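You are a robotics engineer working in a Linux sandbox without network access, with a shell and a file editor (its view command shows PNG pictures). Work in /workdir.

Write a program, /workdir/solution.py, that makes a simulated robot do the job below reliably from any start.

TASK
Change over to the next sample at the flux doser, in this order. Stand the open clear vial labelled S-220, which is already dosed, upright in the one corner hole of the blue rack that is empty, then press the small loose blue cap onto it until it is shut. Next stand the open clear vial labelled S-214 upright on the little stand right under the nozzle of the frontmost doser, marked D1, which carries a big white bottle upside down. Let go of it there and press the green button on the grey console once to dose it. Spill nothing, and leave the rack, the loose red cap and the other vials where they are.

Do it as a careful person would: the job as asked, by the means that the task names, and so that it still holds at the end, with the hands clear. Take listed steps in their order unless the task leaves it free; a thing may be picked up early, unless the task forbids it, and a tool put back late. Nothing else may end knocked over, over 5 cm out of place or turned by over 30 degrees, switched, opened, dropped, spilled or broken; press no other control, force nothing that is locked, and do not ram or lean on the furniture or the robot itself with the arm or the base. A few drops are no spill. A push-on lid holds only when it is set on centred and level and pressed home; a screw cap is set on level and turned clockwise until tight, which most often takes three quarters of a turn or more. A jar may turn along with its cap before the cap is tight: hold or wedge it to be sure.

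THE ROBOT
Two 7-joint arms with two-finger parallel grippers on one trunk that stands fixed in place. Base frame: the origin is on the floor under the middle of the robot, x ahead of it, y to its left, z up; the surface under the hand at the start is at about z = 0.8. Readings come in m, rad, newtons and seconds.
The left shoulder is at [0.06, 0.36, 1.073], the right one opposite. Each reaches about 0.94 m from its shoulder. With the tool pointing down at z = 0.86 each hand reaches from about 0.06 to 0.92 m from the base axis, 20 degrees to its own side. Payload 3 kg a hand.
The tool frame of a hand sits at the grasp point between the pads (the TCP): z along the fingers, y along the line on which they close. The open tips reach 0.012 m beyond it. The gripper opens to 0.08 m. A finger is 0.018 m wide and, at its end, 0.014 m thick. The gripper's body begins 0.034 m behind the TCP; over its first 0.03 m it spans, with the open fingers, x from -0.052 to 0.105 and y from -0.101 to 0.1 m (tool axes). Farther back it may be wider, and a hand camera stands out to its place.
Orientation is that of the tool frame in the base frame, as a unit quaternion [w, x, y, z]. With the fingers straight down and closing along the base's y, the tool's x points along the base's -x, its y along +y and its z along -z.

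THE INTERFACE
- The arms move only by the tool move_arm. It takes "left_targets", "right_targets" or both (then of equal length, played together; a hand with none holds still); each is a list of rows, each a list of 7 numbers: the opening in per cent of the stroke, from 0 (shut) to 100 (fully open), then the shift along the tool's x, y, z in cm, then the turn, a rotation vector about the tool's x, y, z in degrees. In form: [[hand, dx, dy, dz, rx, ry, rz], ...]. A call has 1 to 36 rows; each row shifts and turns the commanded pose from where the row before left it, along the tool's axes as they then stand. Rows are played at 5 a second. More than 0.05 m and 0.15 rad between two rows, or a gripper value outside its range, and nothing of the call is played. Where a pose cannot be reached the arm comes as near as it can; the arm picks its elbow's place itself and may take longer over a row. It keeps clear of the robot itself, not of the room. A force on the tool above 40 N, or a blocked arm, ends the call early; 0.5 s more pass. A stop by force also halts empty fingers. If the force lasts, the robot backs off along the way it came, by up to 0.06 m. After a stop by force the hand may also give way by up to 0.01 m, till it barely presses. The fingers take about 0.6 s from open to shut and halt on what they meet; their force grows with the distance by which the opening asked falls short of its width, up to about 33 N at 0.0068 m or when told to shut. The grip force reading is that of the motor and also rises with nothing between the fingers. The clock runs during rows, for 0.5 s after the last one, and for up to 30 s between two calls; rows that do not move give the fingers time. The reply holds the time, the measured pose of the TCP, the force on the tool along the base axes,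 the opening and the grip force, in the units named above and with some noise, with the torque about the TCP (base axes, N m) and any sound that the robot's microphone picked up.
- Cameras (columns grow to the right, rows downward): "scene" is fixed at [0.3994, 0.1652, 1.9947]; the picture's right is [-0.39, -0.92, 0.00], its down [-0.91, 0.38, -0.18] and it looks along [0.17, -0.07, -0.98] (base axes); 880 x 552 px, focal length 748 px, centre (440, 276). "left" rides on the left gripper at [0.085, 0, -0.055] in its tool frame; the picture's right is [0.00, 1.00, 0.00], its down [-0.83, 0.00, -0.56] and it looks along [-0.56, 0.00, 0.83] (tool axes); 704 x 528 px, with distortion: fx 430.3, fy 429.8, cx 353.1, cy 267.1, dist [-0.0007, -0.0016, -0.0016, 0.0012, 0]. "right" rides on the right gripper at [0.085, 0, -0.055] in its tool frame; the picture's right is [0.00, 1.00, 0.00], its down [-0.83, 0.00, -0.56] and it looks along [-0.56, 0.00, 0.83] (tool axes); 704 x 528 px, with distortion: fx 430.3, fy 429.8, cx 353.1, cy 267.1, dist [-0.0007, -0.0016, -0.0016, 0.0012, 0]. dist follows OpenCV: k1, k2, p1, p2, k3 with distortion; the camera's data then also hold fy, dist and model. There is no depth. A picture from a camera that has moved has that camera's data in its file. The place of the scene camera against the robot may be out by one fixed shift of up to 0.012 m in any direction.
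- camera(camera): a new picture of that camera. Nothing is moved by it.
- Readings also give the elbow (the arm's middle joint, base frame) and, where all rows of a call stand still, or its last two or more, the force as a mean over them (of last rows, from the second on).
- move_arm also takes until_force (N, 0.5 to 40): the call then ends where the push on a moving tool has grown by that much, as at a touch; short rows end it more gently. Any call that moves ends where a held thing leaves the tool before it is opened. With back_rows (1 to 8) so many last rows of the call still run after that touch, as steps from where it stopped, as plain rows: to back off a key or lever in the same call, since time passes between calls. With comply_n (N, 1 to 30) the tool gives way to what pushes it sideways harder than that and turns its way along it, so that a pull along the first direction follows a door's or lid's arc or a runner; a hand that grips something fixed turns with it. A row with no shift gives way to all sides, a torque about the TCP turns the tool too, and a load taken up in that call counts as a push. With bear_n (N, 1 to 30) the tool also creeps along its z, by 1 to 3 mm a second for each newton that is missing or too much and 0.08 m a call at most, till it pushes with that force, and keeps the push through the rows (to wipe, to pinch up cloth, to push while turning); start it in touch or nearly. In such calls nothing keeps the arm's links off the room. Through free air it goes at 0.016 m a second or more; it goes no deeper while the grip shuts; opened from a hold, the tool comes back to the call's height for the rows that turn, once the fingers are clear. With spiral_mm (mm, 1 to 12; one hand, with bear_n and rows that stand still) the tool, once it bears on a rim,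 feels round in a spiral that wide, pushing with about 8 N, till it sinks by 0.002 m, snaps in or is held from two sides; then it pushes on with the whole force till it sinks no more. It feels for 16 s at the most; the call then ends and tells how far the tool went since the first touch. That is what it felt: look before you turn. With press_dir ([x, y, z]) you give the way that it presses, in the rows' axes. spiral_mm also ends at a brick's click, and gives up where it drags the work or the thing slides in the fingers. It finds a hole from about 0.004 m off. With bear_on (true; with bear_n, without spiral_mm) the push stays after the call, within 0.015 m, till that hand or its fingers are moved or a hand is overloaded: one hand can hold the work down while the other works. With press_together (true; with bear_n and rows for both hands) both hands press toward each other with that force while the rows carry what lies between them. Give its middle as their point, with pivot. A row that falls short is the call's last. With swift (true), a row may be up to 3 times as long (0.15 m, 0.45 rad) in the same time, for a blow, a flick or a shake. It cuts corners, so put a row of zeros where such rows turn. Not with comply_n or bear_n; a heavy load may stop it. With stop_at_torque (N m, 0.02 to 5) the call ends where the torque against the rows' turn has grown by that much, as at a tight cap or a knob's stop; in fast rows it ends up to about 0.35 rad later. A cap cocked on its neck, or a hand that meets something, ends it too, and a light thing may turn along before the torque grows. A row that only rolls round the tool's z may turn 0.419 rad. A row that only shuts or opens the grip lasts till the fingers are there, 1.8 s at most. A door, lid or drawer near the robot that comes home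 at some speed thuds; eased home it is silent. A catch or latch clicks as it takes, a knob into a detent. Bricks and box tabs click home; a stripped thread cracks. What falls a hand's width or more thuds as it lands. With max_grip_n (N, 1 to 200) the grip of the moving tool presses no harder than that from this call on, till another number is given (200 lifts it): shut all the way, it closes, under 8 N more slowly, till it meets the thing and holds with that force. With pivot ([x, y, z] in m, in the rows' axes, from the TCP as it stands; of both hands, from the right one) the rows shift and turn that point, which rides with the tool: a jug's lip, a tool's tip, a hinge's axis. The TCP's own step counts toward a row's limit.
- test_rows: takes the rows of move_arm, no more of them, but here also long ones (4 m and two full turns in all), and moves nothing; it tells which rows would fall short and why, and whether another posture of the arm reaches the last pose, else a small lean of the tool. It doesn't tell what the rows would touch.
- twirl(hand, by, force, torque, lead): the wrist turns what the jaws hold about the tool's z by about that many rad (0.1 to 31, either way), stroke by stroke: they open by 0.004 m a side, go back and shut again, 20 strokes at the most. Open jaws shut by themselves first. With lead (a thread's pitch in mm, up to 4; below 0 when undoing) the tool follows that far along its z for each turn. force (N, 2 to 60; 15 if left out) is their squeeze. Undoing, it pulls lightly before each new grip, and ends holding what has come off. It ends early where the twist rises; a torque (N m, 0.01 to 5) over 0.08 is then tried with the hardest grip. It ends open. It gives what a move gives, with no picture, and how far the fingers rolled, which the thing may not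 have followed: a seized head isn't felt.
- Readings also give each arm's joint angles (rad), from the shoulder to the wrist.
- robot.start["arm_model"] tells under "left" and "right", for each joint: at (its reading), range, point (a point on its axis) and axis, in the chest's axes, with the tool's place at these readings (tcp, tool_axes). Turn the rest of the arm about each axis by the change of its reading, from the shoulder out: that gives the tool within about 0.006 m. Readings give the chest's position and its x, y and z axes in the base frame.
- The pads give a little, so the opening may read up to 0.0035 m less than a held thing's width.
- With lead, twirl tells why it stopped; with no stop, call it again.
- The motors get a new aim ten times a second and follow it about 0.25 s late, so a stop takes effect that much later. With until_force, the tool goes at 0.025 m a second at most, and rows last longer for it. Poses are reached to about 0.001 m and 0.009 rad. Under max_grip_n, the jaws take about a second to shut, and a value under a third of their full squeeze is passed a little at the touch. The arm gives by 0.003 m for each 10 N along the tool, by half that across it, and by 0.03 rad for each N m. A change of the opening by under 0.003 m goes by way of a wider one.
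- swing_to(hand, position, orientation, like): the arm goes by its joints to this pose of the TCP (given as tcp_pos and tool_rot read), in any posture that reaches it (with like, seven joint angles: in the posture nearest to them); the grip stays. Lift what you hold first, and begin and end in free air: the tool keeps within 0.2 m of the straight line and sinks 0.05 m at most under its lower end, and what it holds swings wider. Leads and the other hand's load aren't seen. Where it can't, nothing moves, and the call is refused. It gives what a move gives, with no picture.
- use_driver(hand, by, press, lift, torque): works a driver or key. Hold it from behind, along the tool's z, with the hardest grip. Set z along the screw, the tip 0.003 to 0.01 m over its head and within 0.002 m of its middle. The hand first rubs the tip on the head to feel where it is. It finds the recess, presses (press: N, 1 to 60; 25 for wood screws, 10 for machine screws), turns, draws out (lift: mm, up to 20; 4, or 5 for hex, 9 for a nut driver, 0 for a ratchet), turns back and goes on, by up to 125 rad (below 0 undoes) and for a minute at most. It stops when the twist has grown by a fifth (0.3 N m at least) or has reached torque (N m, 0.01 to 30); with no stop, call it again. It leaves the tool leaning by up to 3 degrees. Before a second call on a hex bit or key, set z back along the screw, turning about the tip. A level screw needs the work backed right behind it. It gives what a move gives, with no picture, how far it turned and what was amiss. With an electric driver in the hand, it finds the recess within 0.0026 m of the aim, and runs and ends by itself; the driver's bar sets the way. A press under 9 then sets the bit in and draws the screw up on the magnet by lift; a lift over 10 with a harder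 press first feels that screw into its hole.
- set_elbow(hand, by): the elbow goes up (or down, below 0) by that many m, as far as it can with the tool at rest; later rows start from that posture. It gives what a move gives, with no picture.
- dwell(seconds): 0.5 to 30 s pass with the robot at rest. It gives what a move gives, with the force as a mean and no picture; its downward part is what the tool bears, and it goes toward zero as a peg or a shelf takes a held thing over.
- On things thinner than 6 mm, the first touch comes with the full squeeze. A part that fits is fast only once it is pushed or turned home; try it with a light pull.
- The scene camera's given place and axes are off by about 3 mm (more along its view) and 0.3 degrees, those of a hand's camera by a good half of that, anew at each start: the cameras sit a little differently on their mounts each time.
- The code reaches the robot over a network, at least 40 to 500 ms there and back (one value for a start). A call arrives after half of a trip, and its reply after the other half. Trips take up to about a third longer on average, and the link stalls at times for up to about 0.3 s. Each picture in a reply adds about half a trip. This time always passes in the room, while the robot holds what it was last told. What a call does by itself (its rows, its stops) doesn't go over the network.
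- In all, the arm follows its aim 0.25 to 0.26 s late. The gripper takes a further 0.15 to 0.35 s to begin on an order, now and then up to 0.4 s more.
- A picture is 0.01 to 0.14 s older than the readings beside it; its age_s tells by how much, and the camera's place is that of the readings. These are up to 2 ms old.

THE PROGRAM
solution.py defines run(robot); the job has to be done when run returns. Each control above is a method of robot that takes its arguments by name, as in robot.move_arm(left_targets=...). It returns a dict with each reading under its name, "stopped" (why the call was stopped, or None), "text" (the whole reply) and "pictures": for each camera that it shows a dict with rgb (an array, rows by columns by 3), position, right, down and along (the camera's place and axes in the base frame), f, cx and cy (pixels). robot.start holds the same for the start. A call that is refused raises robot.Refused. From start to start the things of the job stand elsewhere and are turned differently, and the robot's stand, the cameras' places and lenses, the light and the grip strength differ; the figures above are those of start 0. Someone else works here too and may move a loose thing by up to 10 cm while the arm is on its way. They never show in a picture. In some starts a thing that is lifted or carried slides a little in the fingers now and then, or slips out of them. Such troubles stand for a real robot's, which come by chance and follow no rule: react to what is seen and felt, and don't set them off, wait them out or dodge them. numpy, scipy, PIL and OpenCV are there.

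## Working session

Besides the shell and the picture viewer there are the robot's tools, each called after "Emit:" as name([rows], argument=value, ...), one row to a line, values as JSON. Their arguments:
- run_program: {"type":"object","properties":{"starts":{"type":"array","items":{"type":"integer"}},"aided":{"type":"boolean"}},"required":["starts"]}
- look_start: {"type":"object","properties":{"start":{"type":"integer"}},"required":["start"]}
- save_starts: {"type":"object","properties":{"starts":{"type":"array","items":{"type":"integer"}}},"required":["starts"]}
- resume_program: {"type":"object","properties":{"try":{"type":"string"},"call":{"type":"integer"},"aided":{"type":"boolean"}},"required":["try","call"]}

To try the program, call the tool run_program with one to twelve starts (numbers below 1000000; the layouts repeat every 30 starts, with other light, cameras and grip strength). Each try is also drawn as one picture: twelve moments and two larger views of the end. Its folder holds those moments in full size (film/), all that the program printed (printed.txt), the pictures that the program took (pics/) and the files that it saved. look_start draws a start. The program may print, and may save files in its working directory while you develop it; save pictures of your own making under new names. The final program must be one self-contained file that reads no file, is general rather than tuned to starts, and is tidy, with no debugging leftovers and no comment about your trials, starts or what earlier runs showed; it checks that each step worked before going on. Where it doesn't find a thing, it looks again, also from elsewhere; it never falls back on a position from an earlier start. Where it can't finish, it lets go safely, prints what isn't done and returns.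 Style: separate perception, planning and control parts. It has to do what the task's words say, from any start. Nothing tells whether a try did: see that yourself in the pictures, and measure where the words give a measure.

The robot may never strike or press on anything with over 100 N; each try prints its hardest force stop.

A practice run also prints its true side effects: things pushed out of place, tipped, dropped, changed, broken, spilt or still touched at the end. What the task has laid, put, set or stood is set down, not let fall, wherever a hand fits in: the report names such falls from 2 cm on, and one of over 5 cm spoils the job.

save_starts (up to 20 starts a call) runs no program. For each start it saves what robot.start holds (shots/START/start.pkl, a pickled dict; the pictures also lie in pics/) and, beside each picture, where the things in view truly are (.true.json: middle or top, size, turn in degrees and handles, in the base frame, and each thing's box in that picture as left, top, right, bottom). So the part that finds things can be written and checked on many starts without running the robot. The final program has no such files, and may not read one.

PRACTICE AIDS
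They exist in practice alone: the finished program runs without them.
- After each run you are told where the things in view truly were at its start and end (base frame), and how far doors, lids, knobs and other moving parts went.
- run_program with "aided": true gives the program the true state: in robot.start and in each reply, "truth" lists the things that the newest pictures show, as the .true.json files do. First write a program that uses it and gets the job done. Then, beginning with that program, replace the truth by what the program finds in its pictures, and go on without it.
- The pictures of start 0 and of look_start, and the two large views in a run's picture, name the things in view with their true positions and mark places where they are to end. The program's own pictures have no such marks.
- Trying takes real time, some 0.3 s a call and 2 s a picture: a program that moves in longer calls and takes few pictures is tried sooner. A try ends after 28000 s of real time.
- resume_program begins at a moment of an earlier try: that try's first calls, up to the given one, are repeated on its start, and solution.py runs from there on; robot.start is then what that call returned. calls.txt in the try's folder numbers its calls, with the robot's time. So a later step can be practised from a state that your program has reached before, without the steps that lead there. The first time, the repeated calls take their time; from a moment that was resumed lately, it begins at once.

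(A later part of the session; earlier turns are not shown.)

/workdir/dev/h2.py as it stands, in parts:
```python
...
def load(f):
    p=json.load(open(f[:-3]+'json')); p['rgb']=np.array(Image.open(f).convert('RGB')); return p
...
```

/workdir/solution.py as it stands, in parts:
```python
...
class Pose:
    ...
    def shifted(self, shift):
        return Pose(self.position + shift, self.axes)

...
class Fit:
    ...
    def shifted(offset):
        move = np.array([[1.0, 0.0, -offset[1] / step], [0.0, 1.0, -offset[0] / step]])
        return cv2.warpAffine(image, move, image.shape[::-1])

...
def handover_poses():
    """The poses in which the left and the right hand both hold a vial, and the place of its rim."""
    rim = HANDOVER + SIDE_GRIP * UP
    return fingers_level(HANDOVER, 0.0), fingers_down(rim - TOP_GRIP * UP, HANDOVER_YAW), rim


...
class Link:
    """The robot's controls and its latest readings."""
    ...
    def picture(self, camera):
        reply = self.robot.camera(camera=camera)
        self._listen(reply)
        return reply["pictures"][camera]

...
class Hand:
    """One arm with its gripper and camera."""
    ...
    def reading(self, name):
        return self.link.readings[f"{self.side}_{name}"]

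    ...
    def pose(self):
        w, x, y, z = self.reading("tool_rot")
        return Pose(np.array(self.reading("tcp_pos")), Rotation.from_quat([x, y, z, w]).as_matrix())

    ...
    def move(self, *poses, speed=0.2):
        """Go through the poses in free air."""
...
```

```bash
cd /workdir && sed -n 860,1271p solution.py
```

```text
    def guesses(self, find, spots, z, last=None):
        """Where a thing was last, and then where it shows from high over one spot after another."""
        if last is not None:
            yield last
        for x, y in spots:
            centre = self.console.place(x, y, z)
            yield from find(self.look_down(centre, 0.38), centre, 0.3)[:1]

    def find_loose(self, kind, z):
        """The place of a thing that stands by itself on the bench."""
        def find(view, centre, half):
            return [place for place in kind.find(view, centre, half) if not self.rack.covers(place)]

        for guess in self.guesses(find, LOOSE_SPOTS, z):
            for place in find(self.look_down(guess, 0.22), guess, 0.12):
                return place
        raise Trouble(f"no loose {kind.name} is to be seen on the bench")

    def survey_rack(self):
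        angle = self.rack.frame.angle if self.rack else 0.0

        def find(view, centre, half):
            return [rack.frame.origin for rack in [find_rack(view, centre, half, angle)] if rack]

        for guess in self.guesses(find, RACK_SPOTS, RACK_TOP, self.rack and self.rack.frame.origin):
            rack = find_rack(self.look_down(guess, 0.22), guess, 0.015, angle)
            if rack and (self.rack or assign_holes(rack)):
                if not self.rack:
                    self.goal_hole, self.sample_hole = assign_holes(rack)
                self.rack = rack
                return
        raise Trouble("the rack, with one empty corner and one open sample, is not to be seen")

    def calibrate(self, hand):
        """Find how the hand's camera sits on its mount; gives the views of the console that this took."""
        panel = self.console.place(0.0, -0.024, PANEL_TOP)
        pictures = []
        for pose in calibration_poses(hand.side, panel):
            hand.move(*([pose] if pictures else route(hand.side, hand.pose, pose)))
            pictures.append(self.link.picture(hand.side))
        hand.mount, agreeing = find_mount(pictures, panel)
        if agreeing < 50:
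            raise Trouble(f"the {hand.side} camera's pictures of the console do not agree")
        return [View(picture, hand.mount) for picture in pictures]

    def measure_held(self, hand, kind, view):
        """The held thing's place and axis in the tool's frame."""
        if not hand.holds(kind.width):
            raise Trouble(f"the {kind.name} has left the fingers")
        pose = hand.pose
        guess = pose.position + (SIDE_GRIP if hand is self.left else -kind.grip) * UP
        fit = find_held(view, kind.shape, guess, pose.axes[:, 1])
        if fit.support < 0.55:
            raise Trouble(f"the {kind.name} is not to be made out between the fingers")
        return Fit((fit.centre - pose.position) @ pose.axes, fit.axis @ pose.axes, fit.support)

    def look_at_stand(self, distance=0.09, z=1.07):
        self.left.move(before_stand(self.stand, distance, z))
        return self.left.look()

    def vial_is_on_stand(self):
        rim = at_height(self.stand, CUP_FLOOR + VIAL_HEIGHT)
        return any(find_rims(self.look_at_stand(*place), rim, 0.006) for place in ((0.09, 1.07), (0.07, 1.09)))

    # Handling

    def pose_over(self, kind, centre, margin):
        obstacles = obstacle_points(self.console, self.rack, self.lids, centre)
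        pose = roomy_pose(centre + kind.grip * UP, kind.width + margin, obstacles)
        if clearance(pose, kind.width + margin, obstacles) < -0.002:
            raise Trouble(f"the hand has no room at the {kind.name}'s place")
        return pose

    def pick(self, kind, locate, margin):
        """Take a thing from above, once two looks in a row have found it in the same place."""
        hand, before = self.right, None
        for _ in range(ATTEMPTS):
            place = locate()
            grasp = self.pose_over(kind, place, margin)
            hand.travel(grasp.shifted(0.05 * UP))
            seen = kind.find(hand.look(), place, 0.006)
            if seen or (before is not None and level_distance(before, place) < 0.002):
                break
            before = place
        else:
            raise Trouble(f"the {kind.name} does not stay in one place")
        if seen:
            grasp, place = grasp.shifted(seen[0] - place), seen[0]
        hand.set_opening(kind.width + margin)
        hand.trim(grasp.shifted(0.022 * UP))
        if hand.lower(grasp, beyond=0.0) and hand.pose.position[2] > grasp.position[2] + 0.003:
            raise Trouble(f"the fingers met something over the {kind.name}")
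        hand.trim(grasp)
        self.picked = kind, place, grasp
        hand.grip(kind.width)
        hand.move(Pose(at_height(grasp.position, TRAVEL_HEIGHT), grasp.axes), speed=0.1)

    def set_down(self, hand, kind, pose):
        """Lower the held thing until it stands, as it should at this pose."""
        touched = hand.lower(pose)
        if not hand.holds(kind.width):
            raise Trouble(f"the {kind.name} has left the fingers")
        if not touched or hand.pose.position[2] > pose.position[2] + 0.008:
            raise Trouble(f"the {kind.name} did not come to stand where it should")

    def pick_cap(self):
        """Take the blue cap by its top; if it lies open side up, turn it over first."""
        def locate():
            nonlocal hollow
            place = self.find_loose(BLUE_CAP, BENCH + CAP.height / 2)
            hollow = shows_hollow(self.right.look(), place)
            return place

        hollow = False
        for _ in range(ATTEMPTS):
            self.pick(BLUE_CAP, locate, 0.016)
            if not hollow:
                return
            self.turn_cap_over()
        raise Trouble("the cap does not stay top up")

    def turn_cap_over(self):
        """Pass the cap to the left hand tip to tip, so that this one holds it the other way round."""
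        right, left = self.right, self.left
        right.travel(RIGHT_READY)
        take, offer = facing_poses(self.measure_held(right, BLUE_CAP, right.look()))
        self.facing = True
        left.move(LEFT_READY, take)
        left.set_opening(CAP_WIDTH + 0.016)
        left.trim(take)
        right.move(offer.shifted([0.0, -0.08, 0.0]))
        right.trim(offer.shifted([0.0, -0.02, 0.0]))
        if right.feel(offer, 3):
            raise Trouble("the cap met something on its way to the left hand")
        right.trim(offer)
        left.grip(CAP_WIDTH)
        right.release()
        self.part_hands()

    def part_hands(self):
        """Part the hands that face each other; the left one lays the cap down if it alone has it."""
        right, left = self.right, self.left
        if right.holds(CAP_WIDTH):
            left.release()
        right.move(right.pose.backed(0.06), RIGHT_READY, RIGHT_PARKED)
        if left.holds(CAP_WIDTH):
            pose = laying_pose(self.console, obstacle_points(self.console, self.rack, self.lids, FACING))
            left.move(left.pose.backed(0.03), Pose(at_height(pose.position, FACING[2]), pose.axes))
            left.trim(pose.shifted(0.015 * UP))
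            left.lower(pose)
        left.release()
        left.move(left.pose.backed(0.08), LEFT_READY, LEFT_PARKED)
        self.facing = False

    def press_cap_on(self, rim):
        """Centre the held cap over the rim, touch lightly, and press only if it has gone over the rim."""
        hand = self.right
        hover = self.pose_over(BLUE_CAP, rim, 0.012).shifted(0.05 * UP)
        hand.travel(hover)
        for _ in range(2 * ATTEMPTS):
            view = hand.look()
            held = self.measure_held(hand, BLUE_CAP, view)
            rims = find_rims(view, rim, 0.006)
            if not rims:
                raise Trouble("the rim of the racked vial is not to be seen under the cap")
            if np.hypot(*held.axis[:2]) > 0.2 or np.hypot(*held.centre[:2]) > 0.007:
                raise Trouble("the cap sits askew in the fingers")
            pose = placing_pose(held, rims[0], hover.axes)
            hand.trim(pose.shifted(0.008 * UP), 0.0005)
            self.link.sounds = ""
            hand.feel(pose.shifted(-0.012 * UP), 2.5, speed=0.004)
            if "snap" in self.link.sounds or hand.pose.position[2] < pose.position[2] + 0.0025:
                hand.feel(hand.pose.shifted(-0.012 * UP), 15, speed=0.004)
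            if "snap" in self.link.sounds:
                return
            hand.move(hover, speed=0.08)
        raise Trouble("the cap does not snap on")

    def push(self, point, force, sound):
        """Press once on a point with the shut fingertips, harder if it does not sound; tells whether it has."""
        hand = self.right
        pose = pressing_pose(point)
        hand.travel(pose.shifted(0.03 * UP))
        hand.set_opening(0.0)
        hand.trim(pose.shifted(0.006 * UP))
        self.link.sounds = ""
        for _ in range(2):
            hand.feel(pose.shifted(-0.012 * UP), force, speed=0.005)
            if sound in self.link.sounds:
                return True
        return False

    def hand_over(self):
        """Pass the vial from the right hand's fingers down to the left hand's level ones."""
        right, left = self.right, self.left
        take, offer, rim = handover_poses()
        left.move(take.shifted([-0.1, 0.0, 0.0]))
        left.set_opening(VIAL_WIDTH + 0.02)
        right.travel(offer.shifted([0.0, -0.2, 0.0]), speed=0.15)
        right.move(offer.shifted([0.0, -0.07, 0.0]), speed=0.15)
        held = self.measure_held(right, VIAL, right.look())
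        right.trim(placing_pose(held, rim, offer.axes))
        left.move(take.shifted([-0.04, 0.0, 0.0]), speed=0.1)
        if left.feel(take, 4):
            raise Trouble("the left hand met something on its way to the vial")
        left.trim(take)
        left.grip(VIAL_WIDTH)
        right.set_opening(VIAL_WIDTH + 0.016)
        right.move(right.pose.shifted(0.04 * UP), speed=0.08)
        right.move(right.pose.shifted([-0.05, -0.25, 0.0]))

    def hand_back(self):
        """Let the right hand take hold again of the vial that the left one holds."""
        right, left = self.right, self.left
        offer, take, rim = handover_poses()
        self.park_right()
        self.withdraw_left()
        left.move(offer.shifted([-0.1, 0.0, 0.0]), offer, speed=0.1)
        with suppress(Trouble):
            left.trim(placing_pose(self.measure_held(left, VIAL, left.look()), rim, offer.axes))
        right.set_opening(VIAL_WIDTH + 0.016)
        right.travel(take.shifted([-0.05, -0.25, 0.04]))
        right.move(take.shifted(0.04 * UP))
        right.trim(take.shifted(0.022 * UP))
        right.lower(take, beyond=0.0)
        right.grip(VIAL_WIDTH)
        self.offered = False

    def stand_under_nozzle(self):
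        """Carry the vial in between the nozzle and the stand's wall, and lower it."""
        hand, inward = self.left, heading(DOSER_APPROACH)
        far, near = (before_stand(self.stand, distance, ENTRY_RIM - SIDE_GRIP) for distance in (0.15, 0.075))
        hand.move(far, near, speed=0.12)
        held = self.measure_held(hand, VIAL, hand.look())
        if abs(held.centre[0] - SIDE_GRIP) > 0.008 or np.hypot(*held.axis[1:]) > 0.14:
            raise Trouble("the vial has slid too far in the fingers")
        over = placing_pose(held, at_height(self.stand, ENTRY_RIM), near.axes)
        hand.trim(over.shifted(-0.05 * inward))
        self.offered = True
        if hand.feel(over, 3):
            raise Trouble("the vial met something on its way under the nozzle")
        hand.trim(over)
        try:
            self.set_down(hand, VIAL, over.shifted((CUP_FLOOR + VIAL_HEIGHT - ENTRY_RIM) * UP))
        except Trouble:
            hand.feel(over, 3, speed=0.015)
            raise
        hand.release()
        hand.move(hand.pose.shifted(-0.05 * inward), speed=0.06)

    def park_right(self):
        hand = self.right
        hand.release()
        hand.move(hand.pose.shifted(0.05 * UP), speed=0.08)
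        hand.travel(RIGHT_PARKED)

    def withdraw_left(self):
        hand = self.left
        if level_distance(hand.pose.position, self.stand) < 0.16:
            hand.move(before_stand(self.stand, 0.17, hand.pose.position[2]), speed=0.1)
        elif level_distance(hand.pose.position, HANDOVER) < 0.09:
            hand.move(fingers_level(HANDOVER - [0.1, 0.0, 0.0], 0.0), speed=0.1)
        hand.move(LEFT_LEVEL)

    def put_back(self):
        """Set what the right hand holds down where it was taken."""
        hand = self.right
        kind, place, pose = self.picked
        hand.travel(pose.shifted(0.095 * UP), speed=0.12)
        with suppress(Trouble):
            pose = placing_pose(self.measure_held(hand, kind, hand.look()), place, pose.axes)
        hand.trim(pose.shifted(0.055 * UP))
        hand.lower(pose)

    def recover(self):
        """Put back what is held, and bring both hands clear."""
        left, right = self.left, self.right
        if self.facing:
            self.part_hands()
        if left.holds(VIAL_WIDTH) and not right.holds(VIAL_WIDTH):
            self.hand_back()
        if self.left_is_level:
            left.release()
            self.withdraw_left()
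        if self.picked and right.holds(self.picked[0].width):
            self.put_back()
        self.park_right()

    # Steps

    def find_console(self):
        views = [View(picture) for picture in self.link.robot.start["pictures"].values()]
        x, y, z = self.left.pose.position
        self.left.move(fingers_down([min(x, 0.35), y - 0.03, z], 0.0), LEFT_PARKED)
        self.console = next(filter(None, map(find_console, views)), None)
        for x, y in ((0.6, -0.05), (0.5, -0.05), (0.7, -0.15)):
            self.console = self.console or find_console(self.look_down(np.array([x, y, PANEL_TOP]), 0.38))
        if self.console is None:
            raise Trouble("the console is not to be seen")
        frames = list(filter(None, map(find_console, self.calibrate(self.right)))) or [self.console]
        self.console = Frame(np.mean([f.origin for f in frames], 0), np.mean([f.angle for f in frames]))

    def rack_dosed_vial(self):
        hand = self.right
        self.survey_rack()
        if self.rack.contents[self.goal_hole] == "open":
            return
        self.pick(VIAL, lambda: self.find_loose(VIAL, BENCH + VIAL_HEIGHT), 0.022)
        rim = self.rack.hole(self.goal_hole)
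        over = self.pose_over(VIAL, rim, 0.014)
        hand.travel(over.shifted(0.095 * UP), speed=0.15)
        view = hand.look()
        pose = placing_pose(self.measure_held(hand, VIAL, view), rim, over.axes)
        if not shows_hole(view, at_height(rim, RACK_TOP)):
            raise Trouble("the empty hole is not under the vial")
        hand.trim(pose.shifted(0.05 * UP))
        self.set_down(hand, VIAL, pose)
        hand.set_opening(VIAL_WIDTH + 0.014)
        hand.move(over.shifted(0.06 * UP), speed=0.1)
        if not find_rims(hand.look(), rim, 0.006):
            raise Trouble("the vial is not seen to stand in its hole")

    def cap_dosed_vial(self):
        hand = self.right
        self.survey_rack()
        rim = self.rack.hole(self.goal_hole)
        if self.rack.contents[self.goal_hole] == "open":
            self.pick_cap()
            self.press_cap_on(rim)
            hand.set_opening(CAP_WIDTH + 0.012)
        else:
            self.push(rim + CAP.height * UP, 8, "snap")
        hand.move(hand.pose.shifted(0.05 * UP), speed=0.1)
        if not shows_shut_cap(hand.look(), rim):
            raise Trouble("the cap is not seen to sit shut on the vial")

    def find_stand(self):
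        hand = self.left
        self.right.travel(RIGHT_PARKED)
        if not self.left_is_level:
            hand.move(LEFT_READY)
            self.calibrate(hand)
            down, *tipping = tipping_poses()
            hand.move(*route("left", hand.pose, down), *tipping)
            self.left_is_level = True
        self.stand = self.console.place(*STAND_SPOT, CUP_MIDDLE)
        far_views = (self.look_at_stand(*place) for place in ((0.17, 1.10), (0.2, 1.13), (0.14, 1.07)))
        cups = next(filter(None, (find_cups(view, self.stand, 0.08) for view in far_views)), None)
        if not cups:
            raise Trouble("the doser's stand is not to be seen")
        self.stand = min(cups, key=lambda cup: self.console.local(cup)[0])
        self.stand = next(iter(find_cups(self.look_at_stand(), self.stand, 0.01)), self.stand)
        self.withdraw_left()

    def load_doser(self):
        def locate():
            self.survey_rack()
            rims = find_rims(self.right.look(), self.rack.hole(self.sample_hole), 0.007)
            return rims[0] if rims else self.find_loose(VIAL, BENCH + VIAL_HEIGHT)

        if not self.offered:
            self.pick(VIAL, locate, 0.010)
            self.hand_over()
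            self.stand_under_nozzle()
        if not self.vial_is_on_stand():
            raise Trouble("the vial is not seen to stand under the nozzle")
        self.withdraw_left()

    def dose(self):
        hand = self.right
        if not self.pressed:
            self.pressed = self.push(at_height(self.console.origin, BUTTON_TOP), 8, "click")
            hand.move(hand.pose.shifted(0.03 * UP), speed=0.1)
        hand.travel(RIGHT_PARKED)
        if not self.pressed:
            raise Trouble("the green button did not click")
        self.link.call("dwell", seconds=DOSING_TIME)


def succeeds(action):
    try:
        action()
    except Trouble as trouble:
        print(f"Trouble: {trouble}.")
        return False
    return True


def attempt(job, step):
    """Try a step a few times, as long as the hands come free in between; tells whether it has worked."""
    for _ in range(STEP_ATTEMPTS):
        if succeeds(step):
            return True
        if not any(succeeds(job.recover) for _ in range(ATTEMPTS)):
            break
    return False


def run(robot):
    job = Job(robot)
    steps = [("find the console", job.find_console),
             ("stand S-220 in the rack", job.rack_dosed_vial),
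             ("cap S-220", job.cap_dosed_vial),
             ("find the stand of doser D1", job.find_stand),
             ("stand S-214 under the nozzle", job.load_doser),
             ("press the green button", job.dose)]
    for index, (_, step) in enumerate(steps):
        if not attempt(job, step):
            print(f"Not done: {'; '.join(name for name, _ in steps[index:])}.")
            return
    print("Done.")
```

```bash
cd /workdir && python3 -c "
import cv2
im=cv2.imread('runs/029_start207/film/11_387s.png');print(im.shape)
c=im[130:300,270:640]
cv2.imwrite('pics/z207.png',cv2.resize(c,None,fx=3.4,fy=3.4,interpolation=cv2.INTER_CUBIC))
"
```

```text
(400, 640, 3)
```

View /workdir/pics/z207.png

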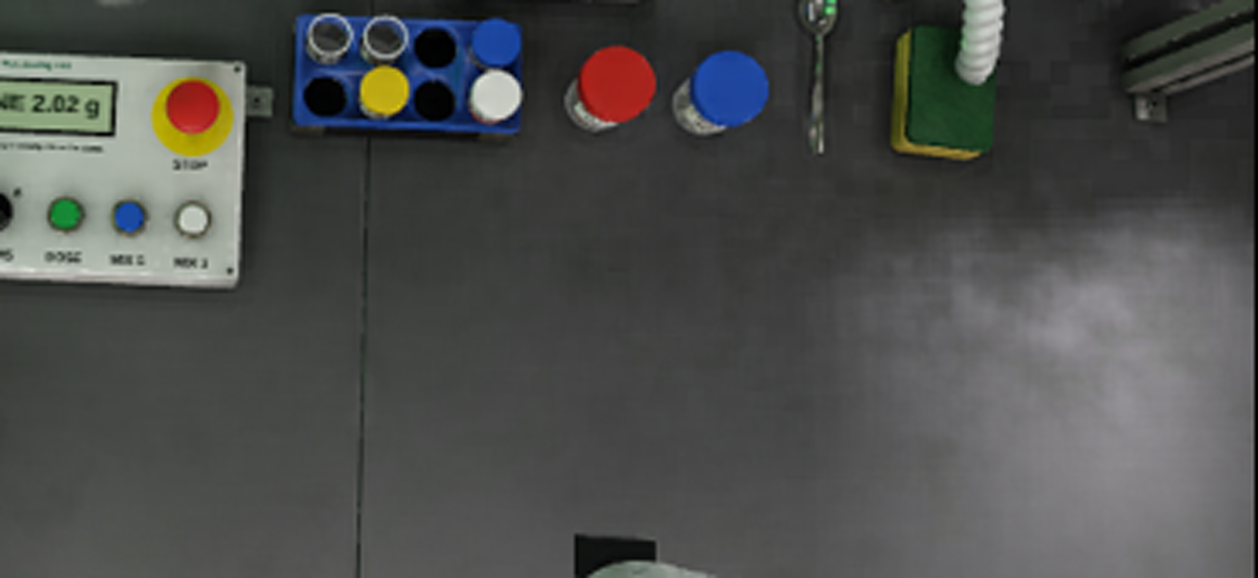

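View /workdir/runs/029_start218/film.png

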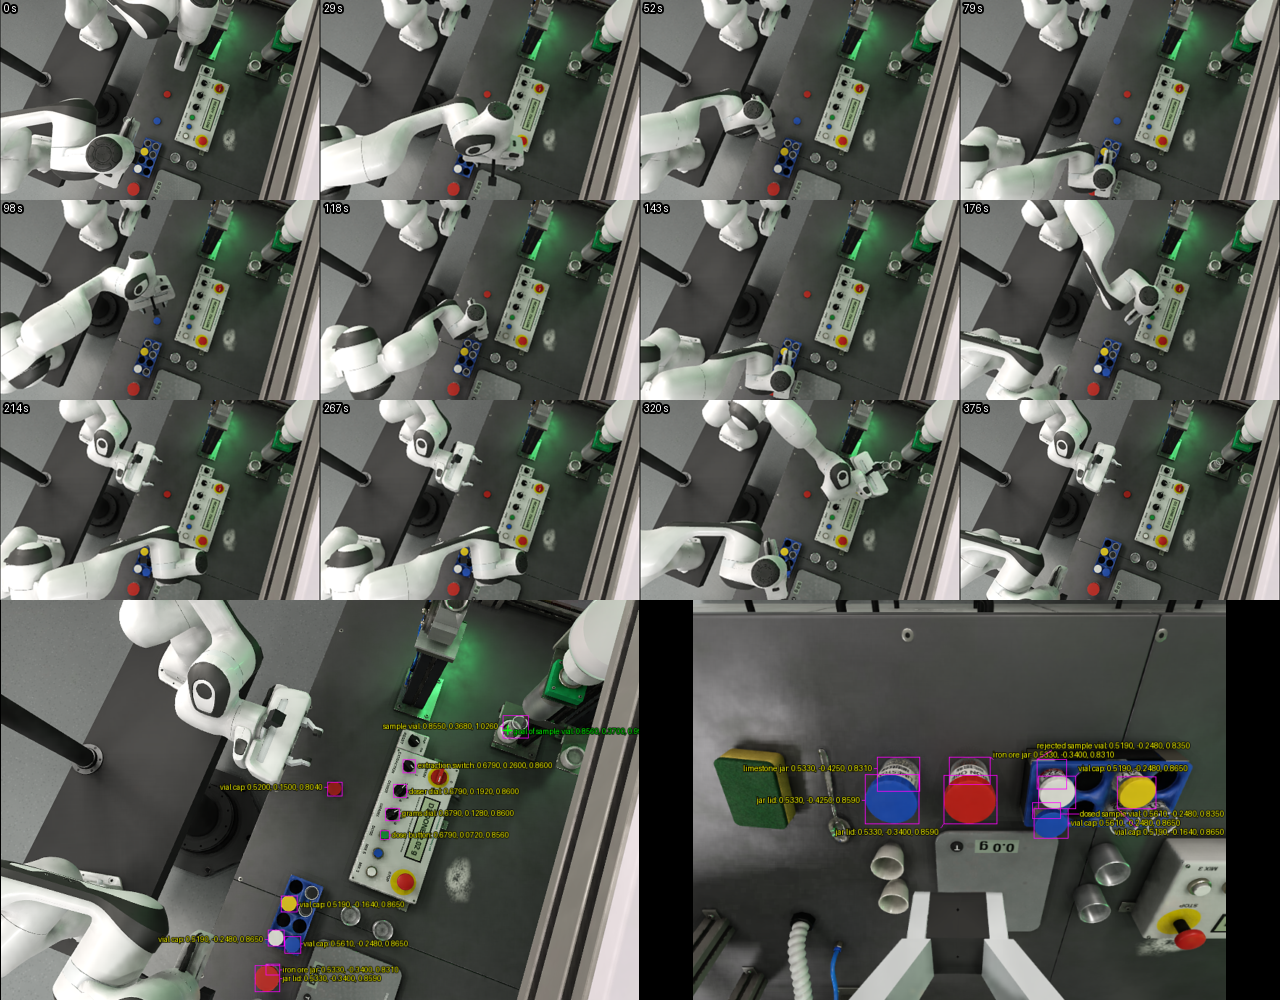

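```bash
cd /workdir && cat build.sh && ls dev && cp solution.py /tmp/solution_final_029.py && cp -r src /tmp/src_029 && cat > dev/x_218.py <<'EOF'

def run(robot):
    link = Link(robot)
    left, right = Hand(link, "left"), Hand(link, "right")
    left.opening = left.reading("grip_width"); right.opening = 0.0
    def show(tag):
        for h in (left, right):
            print(tag, h.side, np.round(h.pose.position, 3), "x", np.round(h.pose.axes[:, 0], 2), "z", np.round(h.pose.axes[:, 2], 2),
                  "F", h.reading("contact_force"), "elbow", h.reading("elbow"))
    show("before")
    for c in ("scene", "left"):
        link.picture(c)
    take, offer, rim = handover_poses()
    try:
        left.move(take.shifted([-0.1, 0.0, 0.0]))
    except Trouble as t:
        print(t)
    show("after")
    print(link.readings["text"])
    for c in ("scene", "left", "right"):
        link.picture(c)
EOF
cat src/p1* src/p2.py src/p2b* src/p3* src/p4* src/p5* > /dev/null; cat /tmp/solution_final_029.py dev/x_218.py > solution.py
```

```text
#!/bin/sh
cd /workdir; cat src/p1.py src/p2.py src/p2b.py src/p3.py src/p4.py src/p5.py > solution.py
[ "$1" = final ] || cat dev/debug.py $2 >> solution.py
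python3 -m py_compile solution.py
base.py
captab.py
collect.py
debug.py
geo.py
h1.py
h2.py
h3.py
h4.py
h5.py
h6.py
kin.py
m1.py
m2.py
m3.py
m4.py
m5.py
m6.py
mont.py
mounts.pkl
moved.py
solution_v024.py
summ.sh
t1.py
t2.py
t3.py
t4.py
t5.py
t6.py
t7.py
t8.py
t9.py
x1.py
x2.py
x3.py
x4.py
x5.py
x6.py
```

Emit:
resume_program(try="029_start218", call=111)

```text
start 218: the program ran to its end; ended at 237 s after 6 calls; force stops 0; side effects: sample is still touched; picture: runs/030_start218/film.png
truly, at the start (base frame, m): dosed sample vial middle [0.381, -0.054, 0.831], turned -136.0 degrees; corner blue rack well top [0.561, -0.248, 0.804], turned -90.0 degrees; sample vial middle [0.519, -0.122, 0.835], turned -90.0 degrees; first doser stand top [0.856, 0.37, 0.995], turned -90.0 degrees; dose button middle [0.679, 0.072, 0.856], slid to -0.0 (shut 0.0, open 0.004); front mixer cup middle [0.632, 0.483, 1.206], turned to 0.0 degrees (shut 0.0, open 360.0); dosing cap middle [0.856, 0.37, 1.286], turned -90.0 degrees; vial cap middle [0.519, -0.164, 0.865], turned -90.0 degrees; flux bottle middle [0.856, 0.37, 1.431], turned -90.0 degrees; vial cap middle [0.519, -0.248, 0.865], turned -90.0 degrees; sample vial middle [0.519, -0.164, 0.835], turned -90.0 degrees; blank vial middle [0.561, -0.164, 0.835], turned -90.0 degrees; rejected sample vial middle [0.519, -0.248, 0.835], turned -90.0 degrees; jar lid middle [0.533, -0.34, 0.859], turned -90.0 degrees; blank vial middle [0.561, -0.122, 0.835], turned -90.0 degrees; small vial rack middle [0.54, -0.185, 0.821], turned -90.0 degrees
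truly, at the end (base frame, m): dosed sample vial middle [0.56, -0.248, 0.835], turned -167.0 degrees; corner blue rack well top [0.561, -0.248, 0.804], turned -90.0 degrees; sample vial middle [0.521, -0.126, 0.933], turned -90.0 degrees; first doser stand top [0.856, 0.37, 0.995], turned -90.0 degrees; dose button middle [0.679, 0.072, 0.856], slid to -0.0 (shut 0.0, open 0.004); vial cap middle [0.519, -0.164, 0.865], turned -90.0 degrees; sample vial middle [0.519, -0.164, 0.835], turned -90.0 degrees; blank vial middle [0.561, -0.122, 0.835], turned -90.0 degrees; blank vial middle [0.561, -0.164, 0.835], turned -90.0 degrees; small vial rack middle [0.54, -0.185, 0.821], turned -90.0 degrees; vial cap middle [0.518, -0.248, 0.865], turned -90.0 degrees; vial cap middle [0.56, -0.248, 0.865], turned -115.0 degrees; steel sample cup middle [0.668, -0.14, 0.82], turned -90.0 degrees; rear mixer button middle [0.679, -0.024, 0.856], slid to -0.0 (shut 0.0, open 0.004); jar lid middle [0.533, -0.34, 0.859], turned -90.0 degrees; front mixer button middle [0.679, 0.024, 0.856], slid to -0.0 (shut 0.0, open 0.004)
truly, parts that move: dose button slides from 0 (shut) to 4 (open) mm: -0 at the start, -0 to -0 on the way, -0 at the end; front mixer cup turns from 0 (shut) to 360 (open) degrees: 0 at the start, 0 to 0 on the way, 0 at the end; front mixer button slides from 0 (shut) to 4 (open) mm: -0 at the start, -0 to -0 on the way, -0 at the end; grams dial turns from 0 (shut) to 100 (open) degrees: 0 at the start, 0 to 0 on the way, 0 at the end; rear mixer button slides from 0 (shut) to 4 (open) mm: -0 at the start, -0 to -0 on the way, -0 at the end; doser dial turns from 0 (shut) to 135 (open) degrees: 0 at the start, 0 to 0 on the way, 0 at the end; emergency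 stop button slides from 0 (shut) to 8 (open) mm: 0 at the start, 0 to 0 on the way, 0 at the end; extraction switch turns from 0 (shut) to 60 (open) degrees: 60 at the start, 60 to 60 on the way, 60 at the end
before left [0.46  0.15  1.102] x [ 0. -0.  1.] z [ 1.  0. -0.] F [-0.5, -0.2, 0.0] elbow [0.0011, 0.4121, 1.3895]
before right [ 0.52  -0.122  0.96 ] x [-0.68 -0.73 -0.  ] z [ 0.  0. -1.] F [0.2, 0.4, -0.3] elbow [0.1569, -0.3258, 1.3837]
after left [0.48  0.03  1.045] x [0.01 0.01 1.  ] z [ 1.   -0.02 -0.01] F [-5.7, 8.9, 4.0] elbow [0.0985, 0.3053, 1.3894]
after right [ 0.522 -0.126  0.959] x [-0.67 -0.74 -0.01] z [-0.01  0.02 -1.  ] F [6.4, -8.0, -4.7] elbow [0.1576, -0.3264, 1.3802]
time_s: 236.4
left_tcp_pos: [0.4802, 0.03, 1.0454]
left_tool_rot: [0.012, 0.71, -0.005, 0.704]
left_contact_force: [-5.7, 8.9, 4.0]
left_ft_torque: [-0.31, 0.19, -0.87]
left_grip_width: 0.0799
left_grasp_force: 0.0
left_joint angles: [0.808, -0.045, 0.113, 2.578, -2.145, 1.197, -0.487]
left_elbow: [0.0985, 0.3053, 1.3894]
right_tcp_pos: [0.5217, -0.1262, 0.9586]
right_tool_rot: [0.0, -0.404, 0.915, 0.01]
right_contact_force: [6.4, -8.0, -4.7]
right_ft_torque: [0.38, 0.17, 0.26]
right_grip_width: 0.0309
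right_grasp_force: 26.0
right_joint angles: [-0.18, 0.08, 0.646, 2.306, -0.042, 0.773, -0.335]
right_elbow: [0.1576, -0.3264, 1.3802]
left joints allow a turn about the tool's z of: [3.142, -2.443]
chest position: [0.0, 0.0, 1.0731]
chest axes: [[1.0, 0.0, 0.0], [0.0, 1.0, 0.0], [0.0, 0.0, 1.0]]
```

```bash
cd /workdir && cp /tmp/solution_final_029.py solution.py && ls runs/030_start218/pics && python3 - <<'EOF'
import cv2,glob,numpy as np
f=sorted(glob.glob('runs/030_start218/pics/*.png'))
print(f)
ims=[cv2.resize(cv2.imread(x),(660,480)) for x in f[-3:]]
cv2.imwrite('pics/z218.png',np.vstack([np.hstack(ims[:2]),np.hstack([ims[2],0*ims[2]])]))
EOF
python3 - <<'EOF'
import json,glob,numpy as np
for s in range(30):
    T={}
    for c in ('scene','left','right'):
        for t in json.load(open(f'/workdir/shots/{s}/pics/000_{c}.true.json'))['things']:
            T.setdefault(t['name'],[]).append(t.get('centre') or t.get('top'))
    def g(n):
        return np.round(T[n][0][:2],3) if n in T else None
    print(s,'button',g('dose button'),'rack',g('small vial rack'),'well',g('corner blue rack well'),'dosed',g('dosed sample vial'),'mixer',g('front mixer cup'))
EOF
cat dev/kin.py; cat dev/debug.py
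```

```text
139_scene.json
139_scene.png
140_left.json
140_left.png
142_scene.json
142_scene.png
143_left.json
143_left.png
144_right.json
144_right.png
['runs/030_start218/pics/139_scene.png', 'runs/030_start218/pics/140_left.png', 'runs/030_start218/pics/142_scene.png', 'runs/030_start218/pics/143_left.png', 'runs/030_start218/pics/144_right.png']
0 button [0.729 0.072] rack None well [ 0.702 -0.248] dosed [ 0.442 -0.095] mixer [0.682 0.483]
1 button [0.679 0.022] rack None well [ 0.742 -0.345] dosed [ 0.619 -0.063] mixer [0.632 0.433]
2 button [0.679 0.072] rack None well [ 0.731 -0.249] dosed [ 0.559 -0.111] mixer [0.632 0.483]
3 button [0.729 0.022] rack [ 0.619 -0.235] well [ 0.64  -0.298] dosed [ 0.441 -0.102] mixer [0.682 0.433]
4 button [ 0.679 -0.028] rack [ 0.672 -0.327] well [ 0.693 -0.39 ] dosed [ 0.438 -0.197] mixer [0.632 0.383]
5 button [0.729 0.072] rack None well [ 0.679 -0.248] dosed [ 0.55  -0.082] mixer None
6 button [0.579 0.072] rack None well [ 0.523 -0.372] dosed [ 0.401 -0.164] mixer [0.532 0.483]
7 button [0.679 0.022] rack None well [ 0.693 -0.285] dosed [ 0.581 -0.197] mixer [0.632 0.433]
8 button [0.679 0.072] rack [ 0.54  -0.185] well [ 0.561 -0.248] dosed [ 0.381 -0.054] mixer None
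9 button [0.729 0.072] rack None well [ 0.608 -0.248] dosed [ 0.456 -0.14 ] mixer [0.682 0.483]
10 button [ 0.579 -0.028] rack [ 0.681 -0.284] well [ 0.674 -0.218] dosed [ 0.575 -0.2  ] mixer [0.532 0.383]
11 button [0.729 0.072] rack [ 0.634 -0.185] well [ 0.655 -0.248] dosed [ 0.469 -0.038] mixer [0.682 0.483]
12 button [0.529 0.022] rack None well [ 0.45  -0.298] dosed [ 0.283 -0.113] mixer [0.481 0.433]
13 button [0.679 0.022] rack None well [ 0.695 -0.196] dosed [ 0.484 -0.173] mixer [0.632 0.433]
14 button [0.629 0.022] rack None well [ 0.498 -0.298] dosed [ 0.365 -0.077] mixer [0.582 0.433]
15 button [0.679 0.022] rack None well [ 0.805 -0.292] dosed [ 0.619 -0.115] mixer [0.632 0.433]
16 button [ 0.579 -0.028] rack None well [ 0.534 -0.348] dosed [ 0.364 -0.139] mixer [0.532 0.383]
17 button [0.729 0.022] rack None well [ 0.654 -0.298] dosed [ 0.432 -0.101] mixer [0.682 0.433]
18 button [0.529 0.022] rack None well [ 0.543 -0.269] dosed [ 0.401 -0.164] mixer [0.481 0.433]
19 button [ 0.579 -0.028] rack [ 0.639 -0.301] well [ 0.7   -0.328] dosed [ 0.505 -0.241] mixer [0.532 0.383]
20 button [0.679 0.022] rack None well [ 0.561 -0.298] dosed [ 0.413 -0.175] mixer [0.632 0.433]
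21 button [ 0.579 -0.028] rack None well [ 0.66  -0.348] dosed [ 0.51  -0.171] mixer [0.532 0.383]
22 button [ 0.779 -0.028] rack None well [ 0.687 -0.348] dosed [ 0.539 -0.091] mixer [0.731 0.383]
23 button [0.679 0.072] rack None well [ 0.693 -0.215] dosed [ 0.41  -0.103] mixer [0.632 0.483]
24 button [0.679 0.022] rack None well [ 0.62  -0.298] dosed [ 0.422 -0.137] mixer [0.632 0.433]
25 button [0.779 0.072] rack None well [ 0.829 -0.248] dosed [ 0.633 -0.136] mixer [0.732 0.483]
26 button [ 0.579 -0.028] rack None well [ 0.518 -0.348] dosed [ 0.315 -0.167] mixer [0.532 0.383]
27 button [ 0.679 -0.028] rack None well [ 0.824 -0.348] dosed [ 0.569 -0.119] mixer [0.632 0.383]
28 button [0.729 0.022] rack None well [ 0.664 -0.298] dosed [ 0.472 -0.185] mixer None
29 button [ 0.779 -0.028] rack [ 0.701 -0.285] well [ 0.722 -0.348] dosed [ 0.479 -0.203] mixer [0.732 0.383]
import numpy as np,pickle
from scipy.spatial.transform import Rotation as Rot
D=pickle.load(open('/workdir/shots/0/start.pkl','rb'))
CH=np.array([0,0,1.073])
def rod(a,t):
    K=np.array([[0,-a[2],a[1]],[a[2],0,-a[0]],[-a[1],a[0],0]]); return np.eye(3)+np.sin(t)*K+(1-np.cos(t))*K@K
class K:
    def __init__(s,h):
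        m=D['arm_model'][h]; s.at=np.array(m['at']); s.rg=np.array(m['range']); s.pt=np.array(m['point'])+CH; s.ax=np.array(m['axis']); s.ax/=np.linalg.norm(s.ax,axis=1)[:,None]
        s.tcp=np.array(m['tcp'])+CH; s.R=Rot.from_matrix(np.array(m['tool_axes']).T).as_matrix()
    def fk(s,q):
        R=np.eye(3); t=np.zeros(3); P=[];A=[]
        for i in range(7):
            P.append(R@s.pt[i]+t); A.append(R@s.ax[i]); r=rod(s.ax[i],q[i]-s.at[i]); t=t+R@(s.pt[i]-r@s.pt[i]); R=R@r
        return R@s.tcp+t,R@s.R,np.array(P),np.array(A)
    def ik(s,p,R,q,it=60):
        q=np.array(q,float)
        for _ in range(it):
            t,Q,P,A=s.fk(q); e=np.r_[p-t,0.3*Rot.from_matrix(R@Q.T).as_rotvec()]
            if np.linalg.norm(e)<1e-4: return q
            J=np.vstack([np.cross(A,t-P).T,0.3*A.T]); d=J.T@np.linalg.solve(J@J.T+1e-4*np.eye(6),e)
            d*=min(1,0.4/np.abs(d).max()); q=np.clip(q+d,s.rg[:,0],s.rg[:,1])
        return None
def side(a,up=False,th=0):
    z=np.array([np.cos(a)*np.cos(th),np.sin(a)*np.cos(th),-np.sin(th)]); y=np.array([-np.sin(a),np.cos(a),0])*(-1 if up else 1)
    return np.stack([np.cross(y,z),y,z],1)


# ---- debug wrapper (development only)
import pickle,re
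np.set_printoptions(precision=2,suppress=True,linewidth=200)
LOG=open('log.txt','w'); VIEWS=[]; SEEN=set()
def log(*a): print(*a,file=LOG,flush=True)
def mm(v): return np.round(1000*np.asarray(v,float),1)
_call=Link.call
def call(self,control,**k):
    s=_call(self,control,**k); R=self.readings; side='left' if 'left_targets' in k else 'right'
    snd=[l for l in R['text'].split('\n') if 'sound' in l.lower() or 'heard' in l.lower() or 'short' in l.lower()]
    import inspect
    st='>'.join(f.function for f in inspect.stack()[1:7][::-1] if f.function not in('_play','run','<module>','_run','w'))
    log('%.1f'%R['time_s'],st,side[0],len(k.get(side+'_targets',[])),mm(R[side+'_tcp_pos']),'w',mm(R[side+'_grip_width']),'F',np.array(R[side+'_contact_force']),k.get('until_force',''),(s or '').replace('the force on the tool changed by as much as was asked; the commanded pose now lies on the row\'s line, as far along as the tool got','TOUCH'),*snd)
    return s
Link.call=call
_pic=Link.picture
def picture(self,camera):
    r=self.robot.camera(camera=camera); p=r['pictures'][camera]; R=self.readings; self._listen(r)
    VIEWS.append(dict(side=camera,pic=p,tcp=R.get(camera+'_tcp_pos'),rot=R.get(camera+'_tool_rot'),truth=r.get('truth'))); log('  pic',len(VIEWS)-1,camera)
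    for t in r.get('truth') or []:
        k=(t['name'],tuple(t.get('centre',())),t.get('tilt'))
        if ('vial' in t['name']) and k not in SEEN: SEEN.add(k); log('     T',*k)
    return p
Link.picture=picture
def fmt(r):
    if isinstance(r,Fit): return 'Fit %s axis %s sup %.2f'%(mm(r.centre),np.round(np.degrees(r.axis),1),r.support)
    if isinstance(r,Rack): return 'Rack %s %.1f %s'%(mm(r.frame.origin),np.degrees(r.frame.angle),''.join(c[0] for c in r.contents))
    if isinstance(r,Frame): return 'Frame %s %.1f'%(mm(r.origin),np.degrees(r.angle))
    if isinstance(r,Pose): return 'Pose %s yaw %.0f'%(mm(r.position),np.degrees(bearing(r.axes[:,1]))-90)
    if isinstance(r,(list,tuple)): return ' '.join(map(fmt,r))
    if isinstance(r,np.ndarray): return str(mm(r))
    return str(r)
def traced(f):
    def w(*a,**k):
        r=f(*a,**k)
        if not(f.__name__=='find_rims' and a[2]==0.007): log('  ',f.__name__,fmt(r))
        if f.__name__=='roomy_pose': log('     room',mm(clearance(r,a[1],a[2])))
        return r
    return w
for n in('find_rims','find_caps','find_cups','find_rack','find_console','find_mount','find_held','roomy_pose','placing_pose','shows_hole','shows_shut_cap','shows_hollow','laying_pose'): globals()[n]=traced(globals()[n])
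VIAL.find=find_rims; BLUE_CAP.find=find_caps
Job.measure_held=traced(Job.measure_held)
_ti=Trouble.__init__
def ti(self,*a): log('TROUBLE',*a); _ti(self,*a)
Trouble.__init__=ti
_run=run
def run(robot):
    try: _run(robot)
    finally: pickle.dump(VIEWS,open('views.pkl','wb')); LOG.close()
```

View /workdir/pics/z218.png

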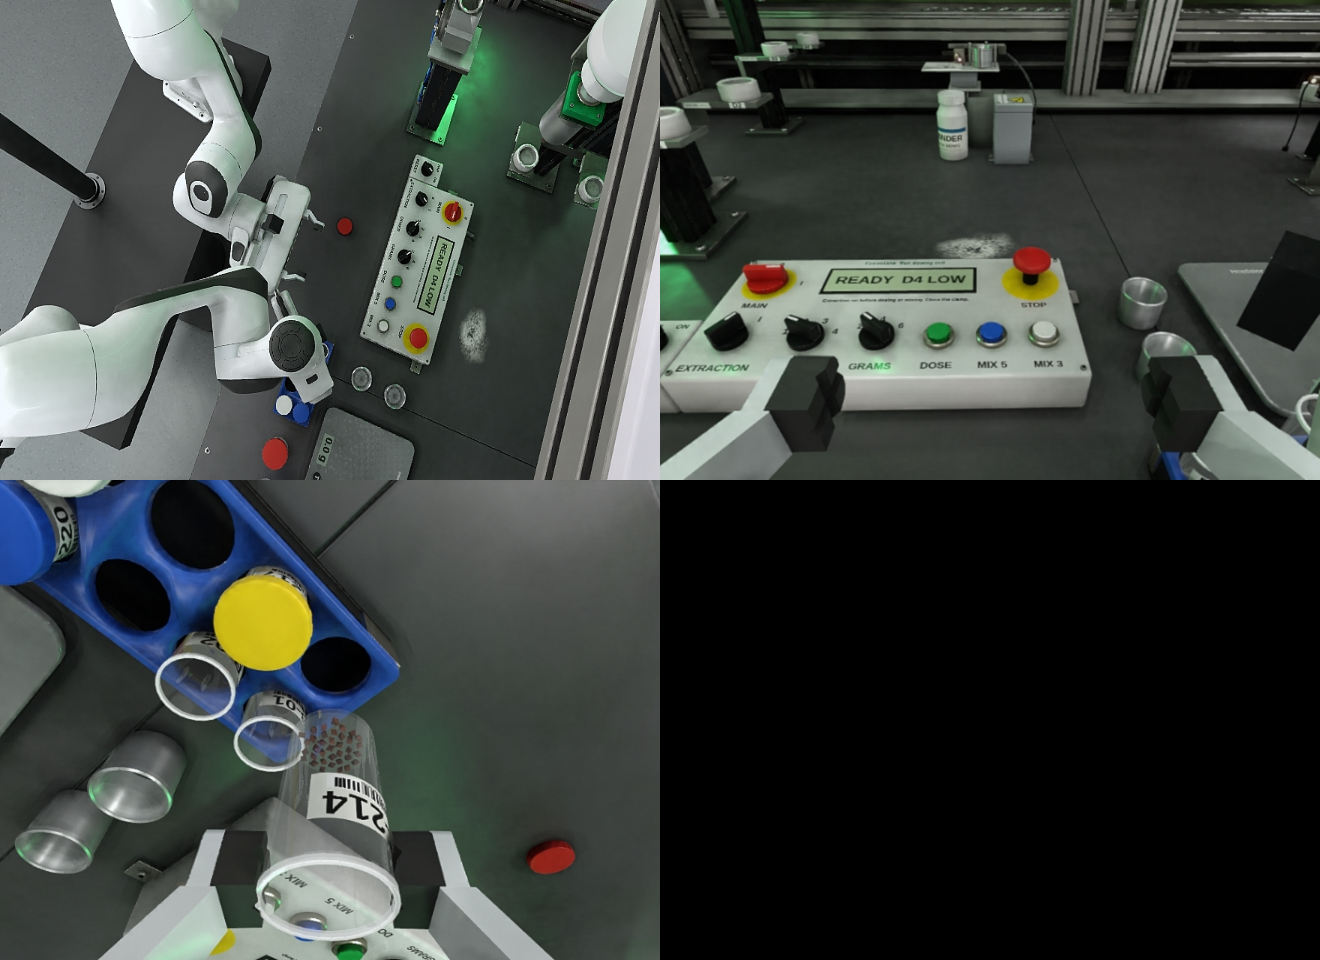

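```bash
cd /workdir && cat runs/029_start208/printed.txt; cat runs/029_start208/calls.txt | awk '{printf "%s:%s:%s  ", $1,$2,substr($4,1,1)} END{print ""}'; ls runs/029_start208/pics/*.png | xargs -n1 basename | tr '\n' ' '
```

```text
Trouble: the cap does not snap on.
Trouble: the right hand was stopped: stopped in row 1 (right hand): the held thing left the tool; the commanded pose is now the measured one.
Done.
1:4.5:m  2:10.3:m  3:10.5:c  4:14.3:m  5:14.5:c  6:17.4:m  7:17.6:c  8:21.2:m  9:21.4:c  10:29.9:m  11:30.1:c  12:34.9:m  13:35.1:c  14:39.9:m  15:40.1:c  16:45.8:m  17:46.0:c  18:50.6:m  19:50.8:c  20:52.5:m  21:54.6:m  22:55.7:m  23:56.8:m  24:58.3:m  25:59.6:m  26:60.7:m  27:61.8:m  28:63.5:m  29:66.4:m  30:70.2:m  31:70.4:c  32:73.6:m  33:74.7:m  34:77.4:m  35:79.1:m  36:80.6:m  37:83.1:m  38:83.3:c  39:85.0:m  40:90.5:m  41:90.7:c  42:95.5:m  43:95.7:c  44:99.0:m  45:99.2:c  46:99.8:c  47:105.8:m  48:106.0:c  49:107.8:m  50:109.9:m  51:111.0:m  52:112.5:m  53:114.0:m  54:115.1:m  55:117.3:m  56:120.6:m  57:125.0:m  58:125.2:c  59:128.1:m  60:129.2:m  61:130.3:m  62:133.1:m  63:135.4:m  64:135.6:c  65:138.6:m  66:139.7:m  67:140.8:m  68:141.9:m  69:144.8:m  70:147.1:m  71:147.2:c  72:150.2:m  73:151.3:m  74:152.4:m  75:153.5:m  76:154.6:m  77:155.7:m  78:156.8:m  79:159.3:m  80:161.7:m  81:161.9:c  82:164.9:m  83:166.0:m  84:167.1:m  85:168.2:m  86:169.3:m  87:170.4:m  88:171.5:m  89:174.0:m  90:176.3:m  91:176.6:c  92:179.5:m  93:180.6:m  94:181.7:m  95:184.3:m  96:186.7:m  97:186.9:c  98:189.9:m  99:191.0:m  100:192.1:m  101:193.2:m  102:194.3:m  103:195.4:m  104:196.5:m  105:199.2:m  106:201.6:m  107:201.8:c  108:204.7:m  109:205.8:m  110:208.0:m  111:210.3:m  112:210.5:c  113:213.5:m  114:214.6:m  115:215.7:m  116:216.8:m  117:217.9:m  118:219.0:m  119:220.1:m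  120:222.7:m  121:225.0:m  122:231.5:m  123:231.7:c  124:234.6:m  125:235.5:m  126:237.2:m  127:239.7:m  128:244.6:m  129:246.3:m  130:251.2:m  131:251.4:c  132:256.1:m  133:256.3:c  134:259.8:m  135:260.0:c  136:260.4:c  137:266.5:m  138:266.7:c  139:268.4:m  140:270.5:m  141:271.6:m  142:273.1:m  143:274.6:m  144:276.3:m  145:279.6:m  146:284.0:m  147:284.2:c  148:287.1:m  149:289.9:m  150:292.2:m  151:292.4:c  152:295.4:m  153:296.5:m  154:297.6:m  155:298.7:m  156:299.8:m  157:300.9:m  158:302.0:m  159:304.8:m  160:307.1:m  161:307.3:c  162:310.2:m  163:311.4:m  164:312.5:m  165:313.6:m  166:314.7:m  167:315.8:m  168:318.5:m  169:320.9:m  170:321.1:c  171:324.0:m  172:325.1:m  173:328.6:m  174:332.1:m  175:333.4:m  176:335.7:m  177:335.9:c  178:340.6:m  179:343.6:m  180:349.1:m  181:349.3:c  182:353.1:m  183:353.3:c  184:356.1:m  185:356.3:c  186:360.0:m  187:360.2:c  188:369.7:m  189:374.2:m  190:377.7:m  191:377.9:c  192:380.4:m  193:380.6:c  194:383.5:m  195:387.0:m  196:388.7:m  197:393.6:m  198:393.8:c  199:395.4:c  200:400.4:m  201:400.6:c  202:402.2:m  203:404.4:m  204:405.4:m  205:406.6:m  206:408.1:m  207:409.6:m  208:410.7:m  209:411.8:m  210:413.5:m  211:416.2:m  212:418.7:m  213:420.2:m  214:423.1:m  215:425.8:m  216:426.0:c  217:429.5:m  218:430.6:m  219:431.7:m  220:434.2:m  221:436.5:m  222:437.6:m  223:438.7:m  224:440.4:m  225:441.7:m  226:444.0:m  227:447.2:m  228:452.9:m  229:453.1:c  230:455.9:m  231:457.1:m  232:459.8:m  233:460.9:m  234:461.9:m  235:463.4:m  236:465.5:m  237:467.0:m  238:469.7:m  239:471.8:m  240:472.0:c  241:474.7:m  242:478.2:m  243:483.1:m  244:484.8:m  245:486.9:m  246:491.0:m  247:493.1:m  248:498.8:m  249:503.5:d  
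000_left.png 000_right.png 000_scene.png 004_right.png 006_right.png 009_right.png 011_right.png 014_right.png 016_right.png 019_right.png 022_right.png 024_right.png 040_right.png 049_right.png 053_right.png 055_right.png 058_right.png 059_right.png 062_right.png 074_right.png 082_right.png 090_right.png 101_right.png 113_right.png 120_right.png 131_right.png 137_right.png 150_right.png 159_right.png 161_right.png 164_right.png 165_right.png 167_right.png 177_right.png 182_right.png 193_right.png 202_right.png 210_right.png 215_left.png 217_left.png 219_left.png 221_left.png 226_left.png 228_left.png 234_right.png 235_right.png 237_right.png 253_right.png 267_left.png 279_left.png 
```

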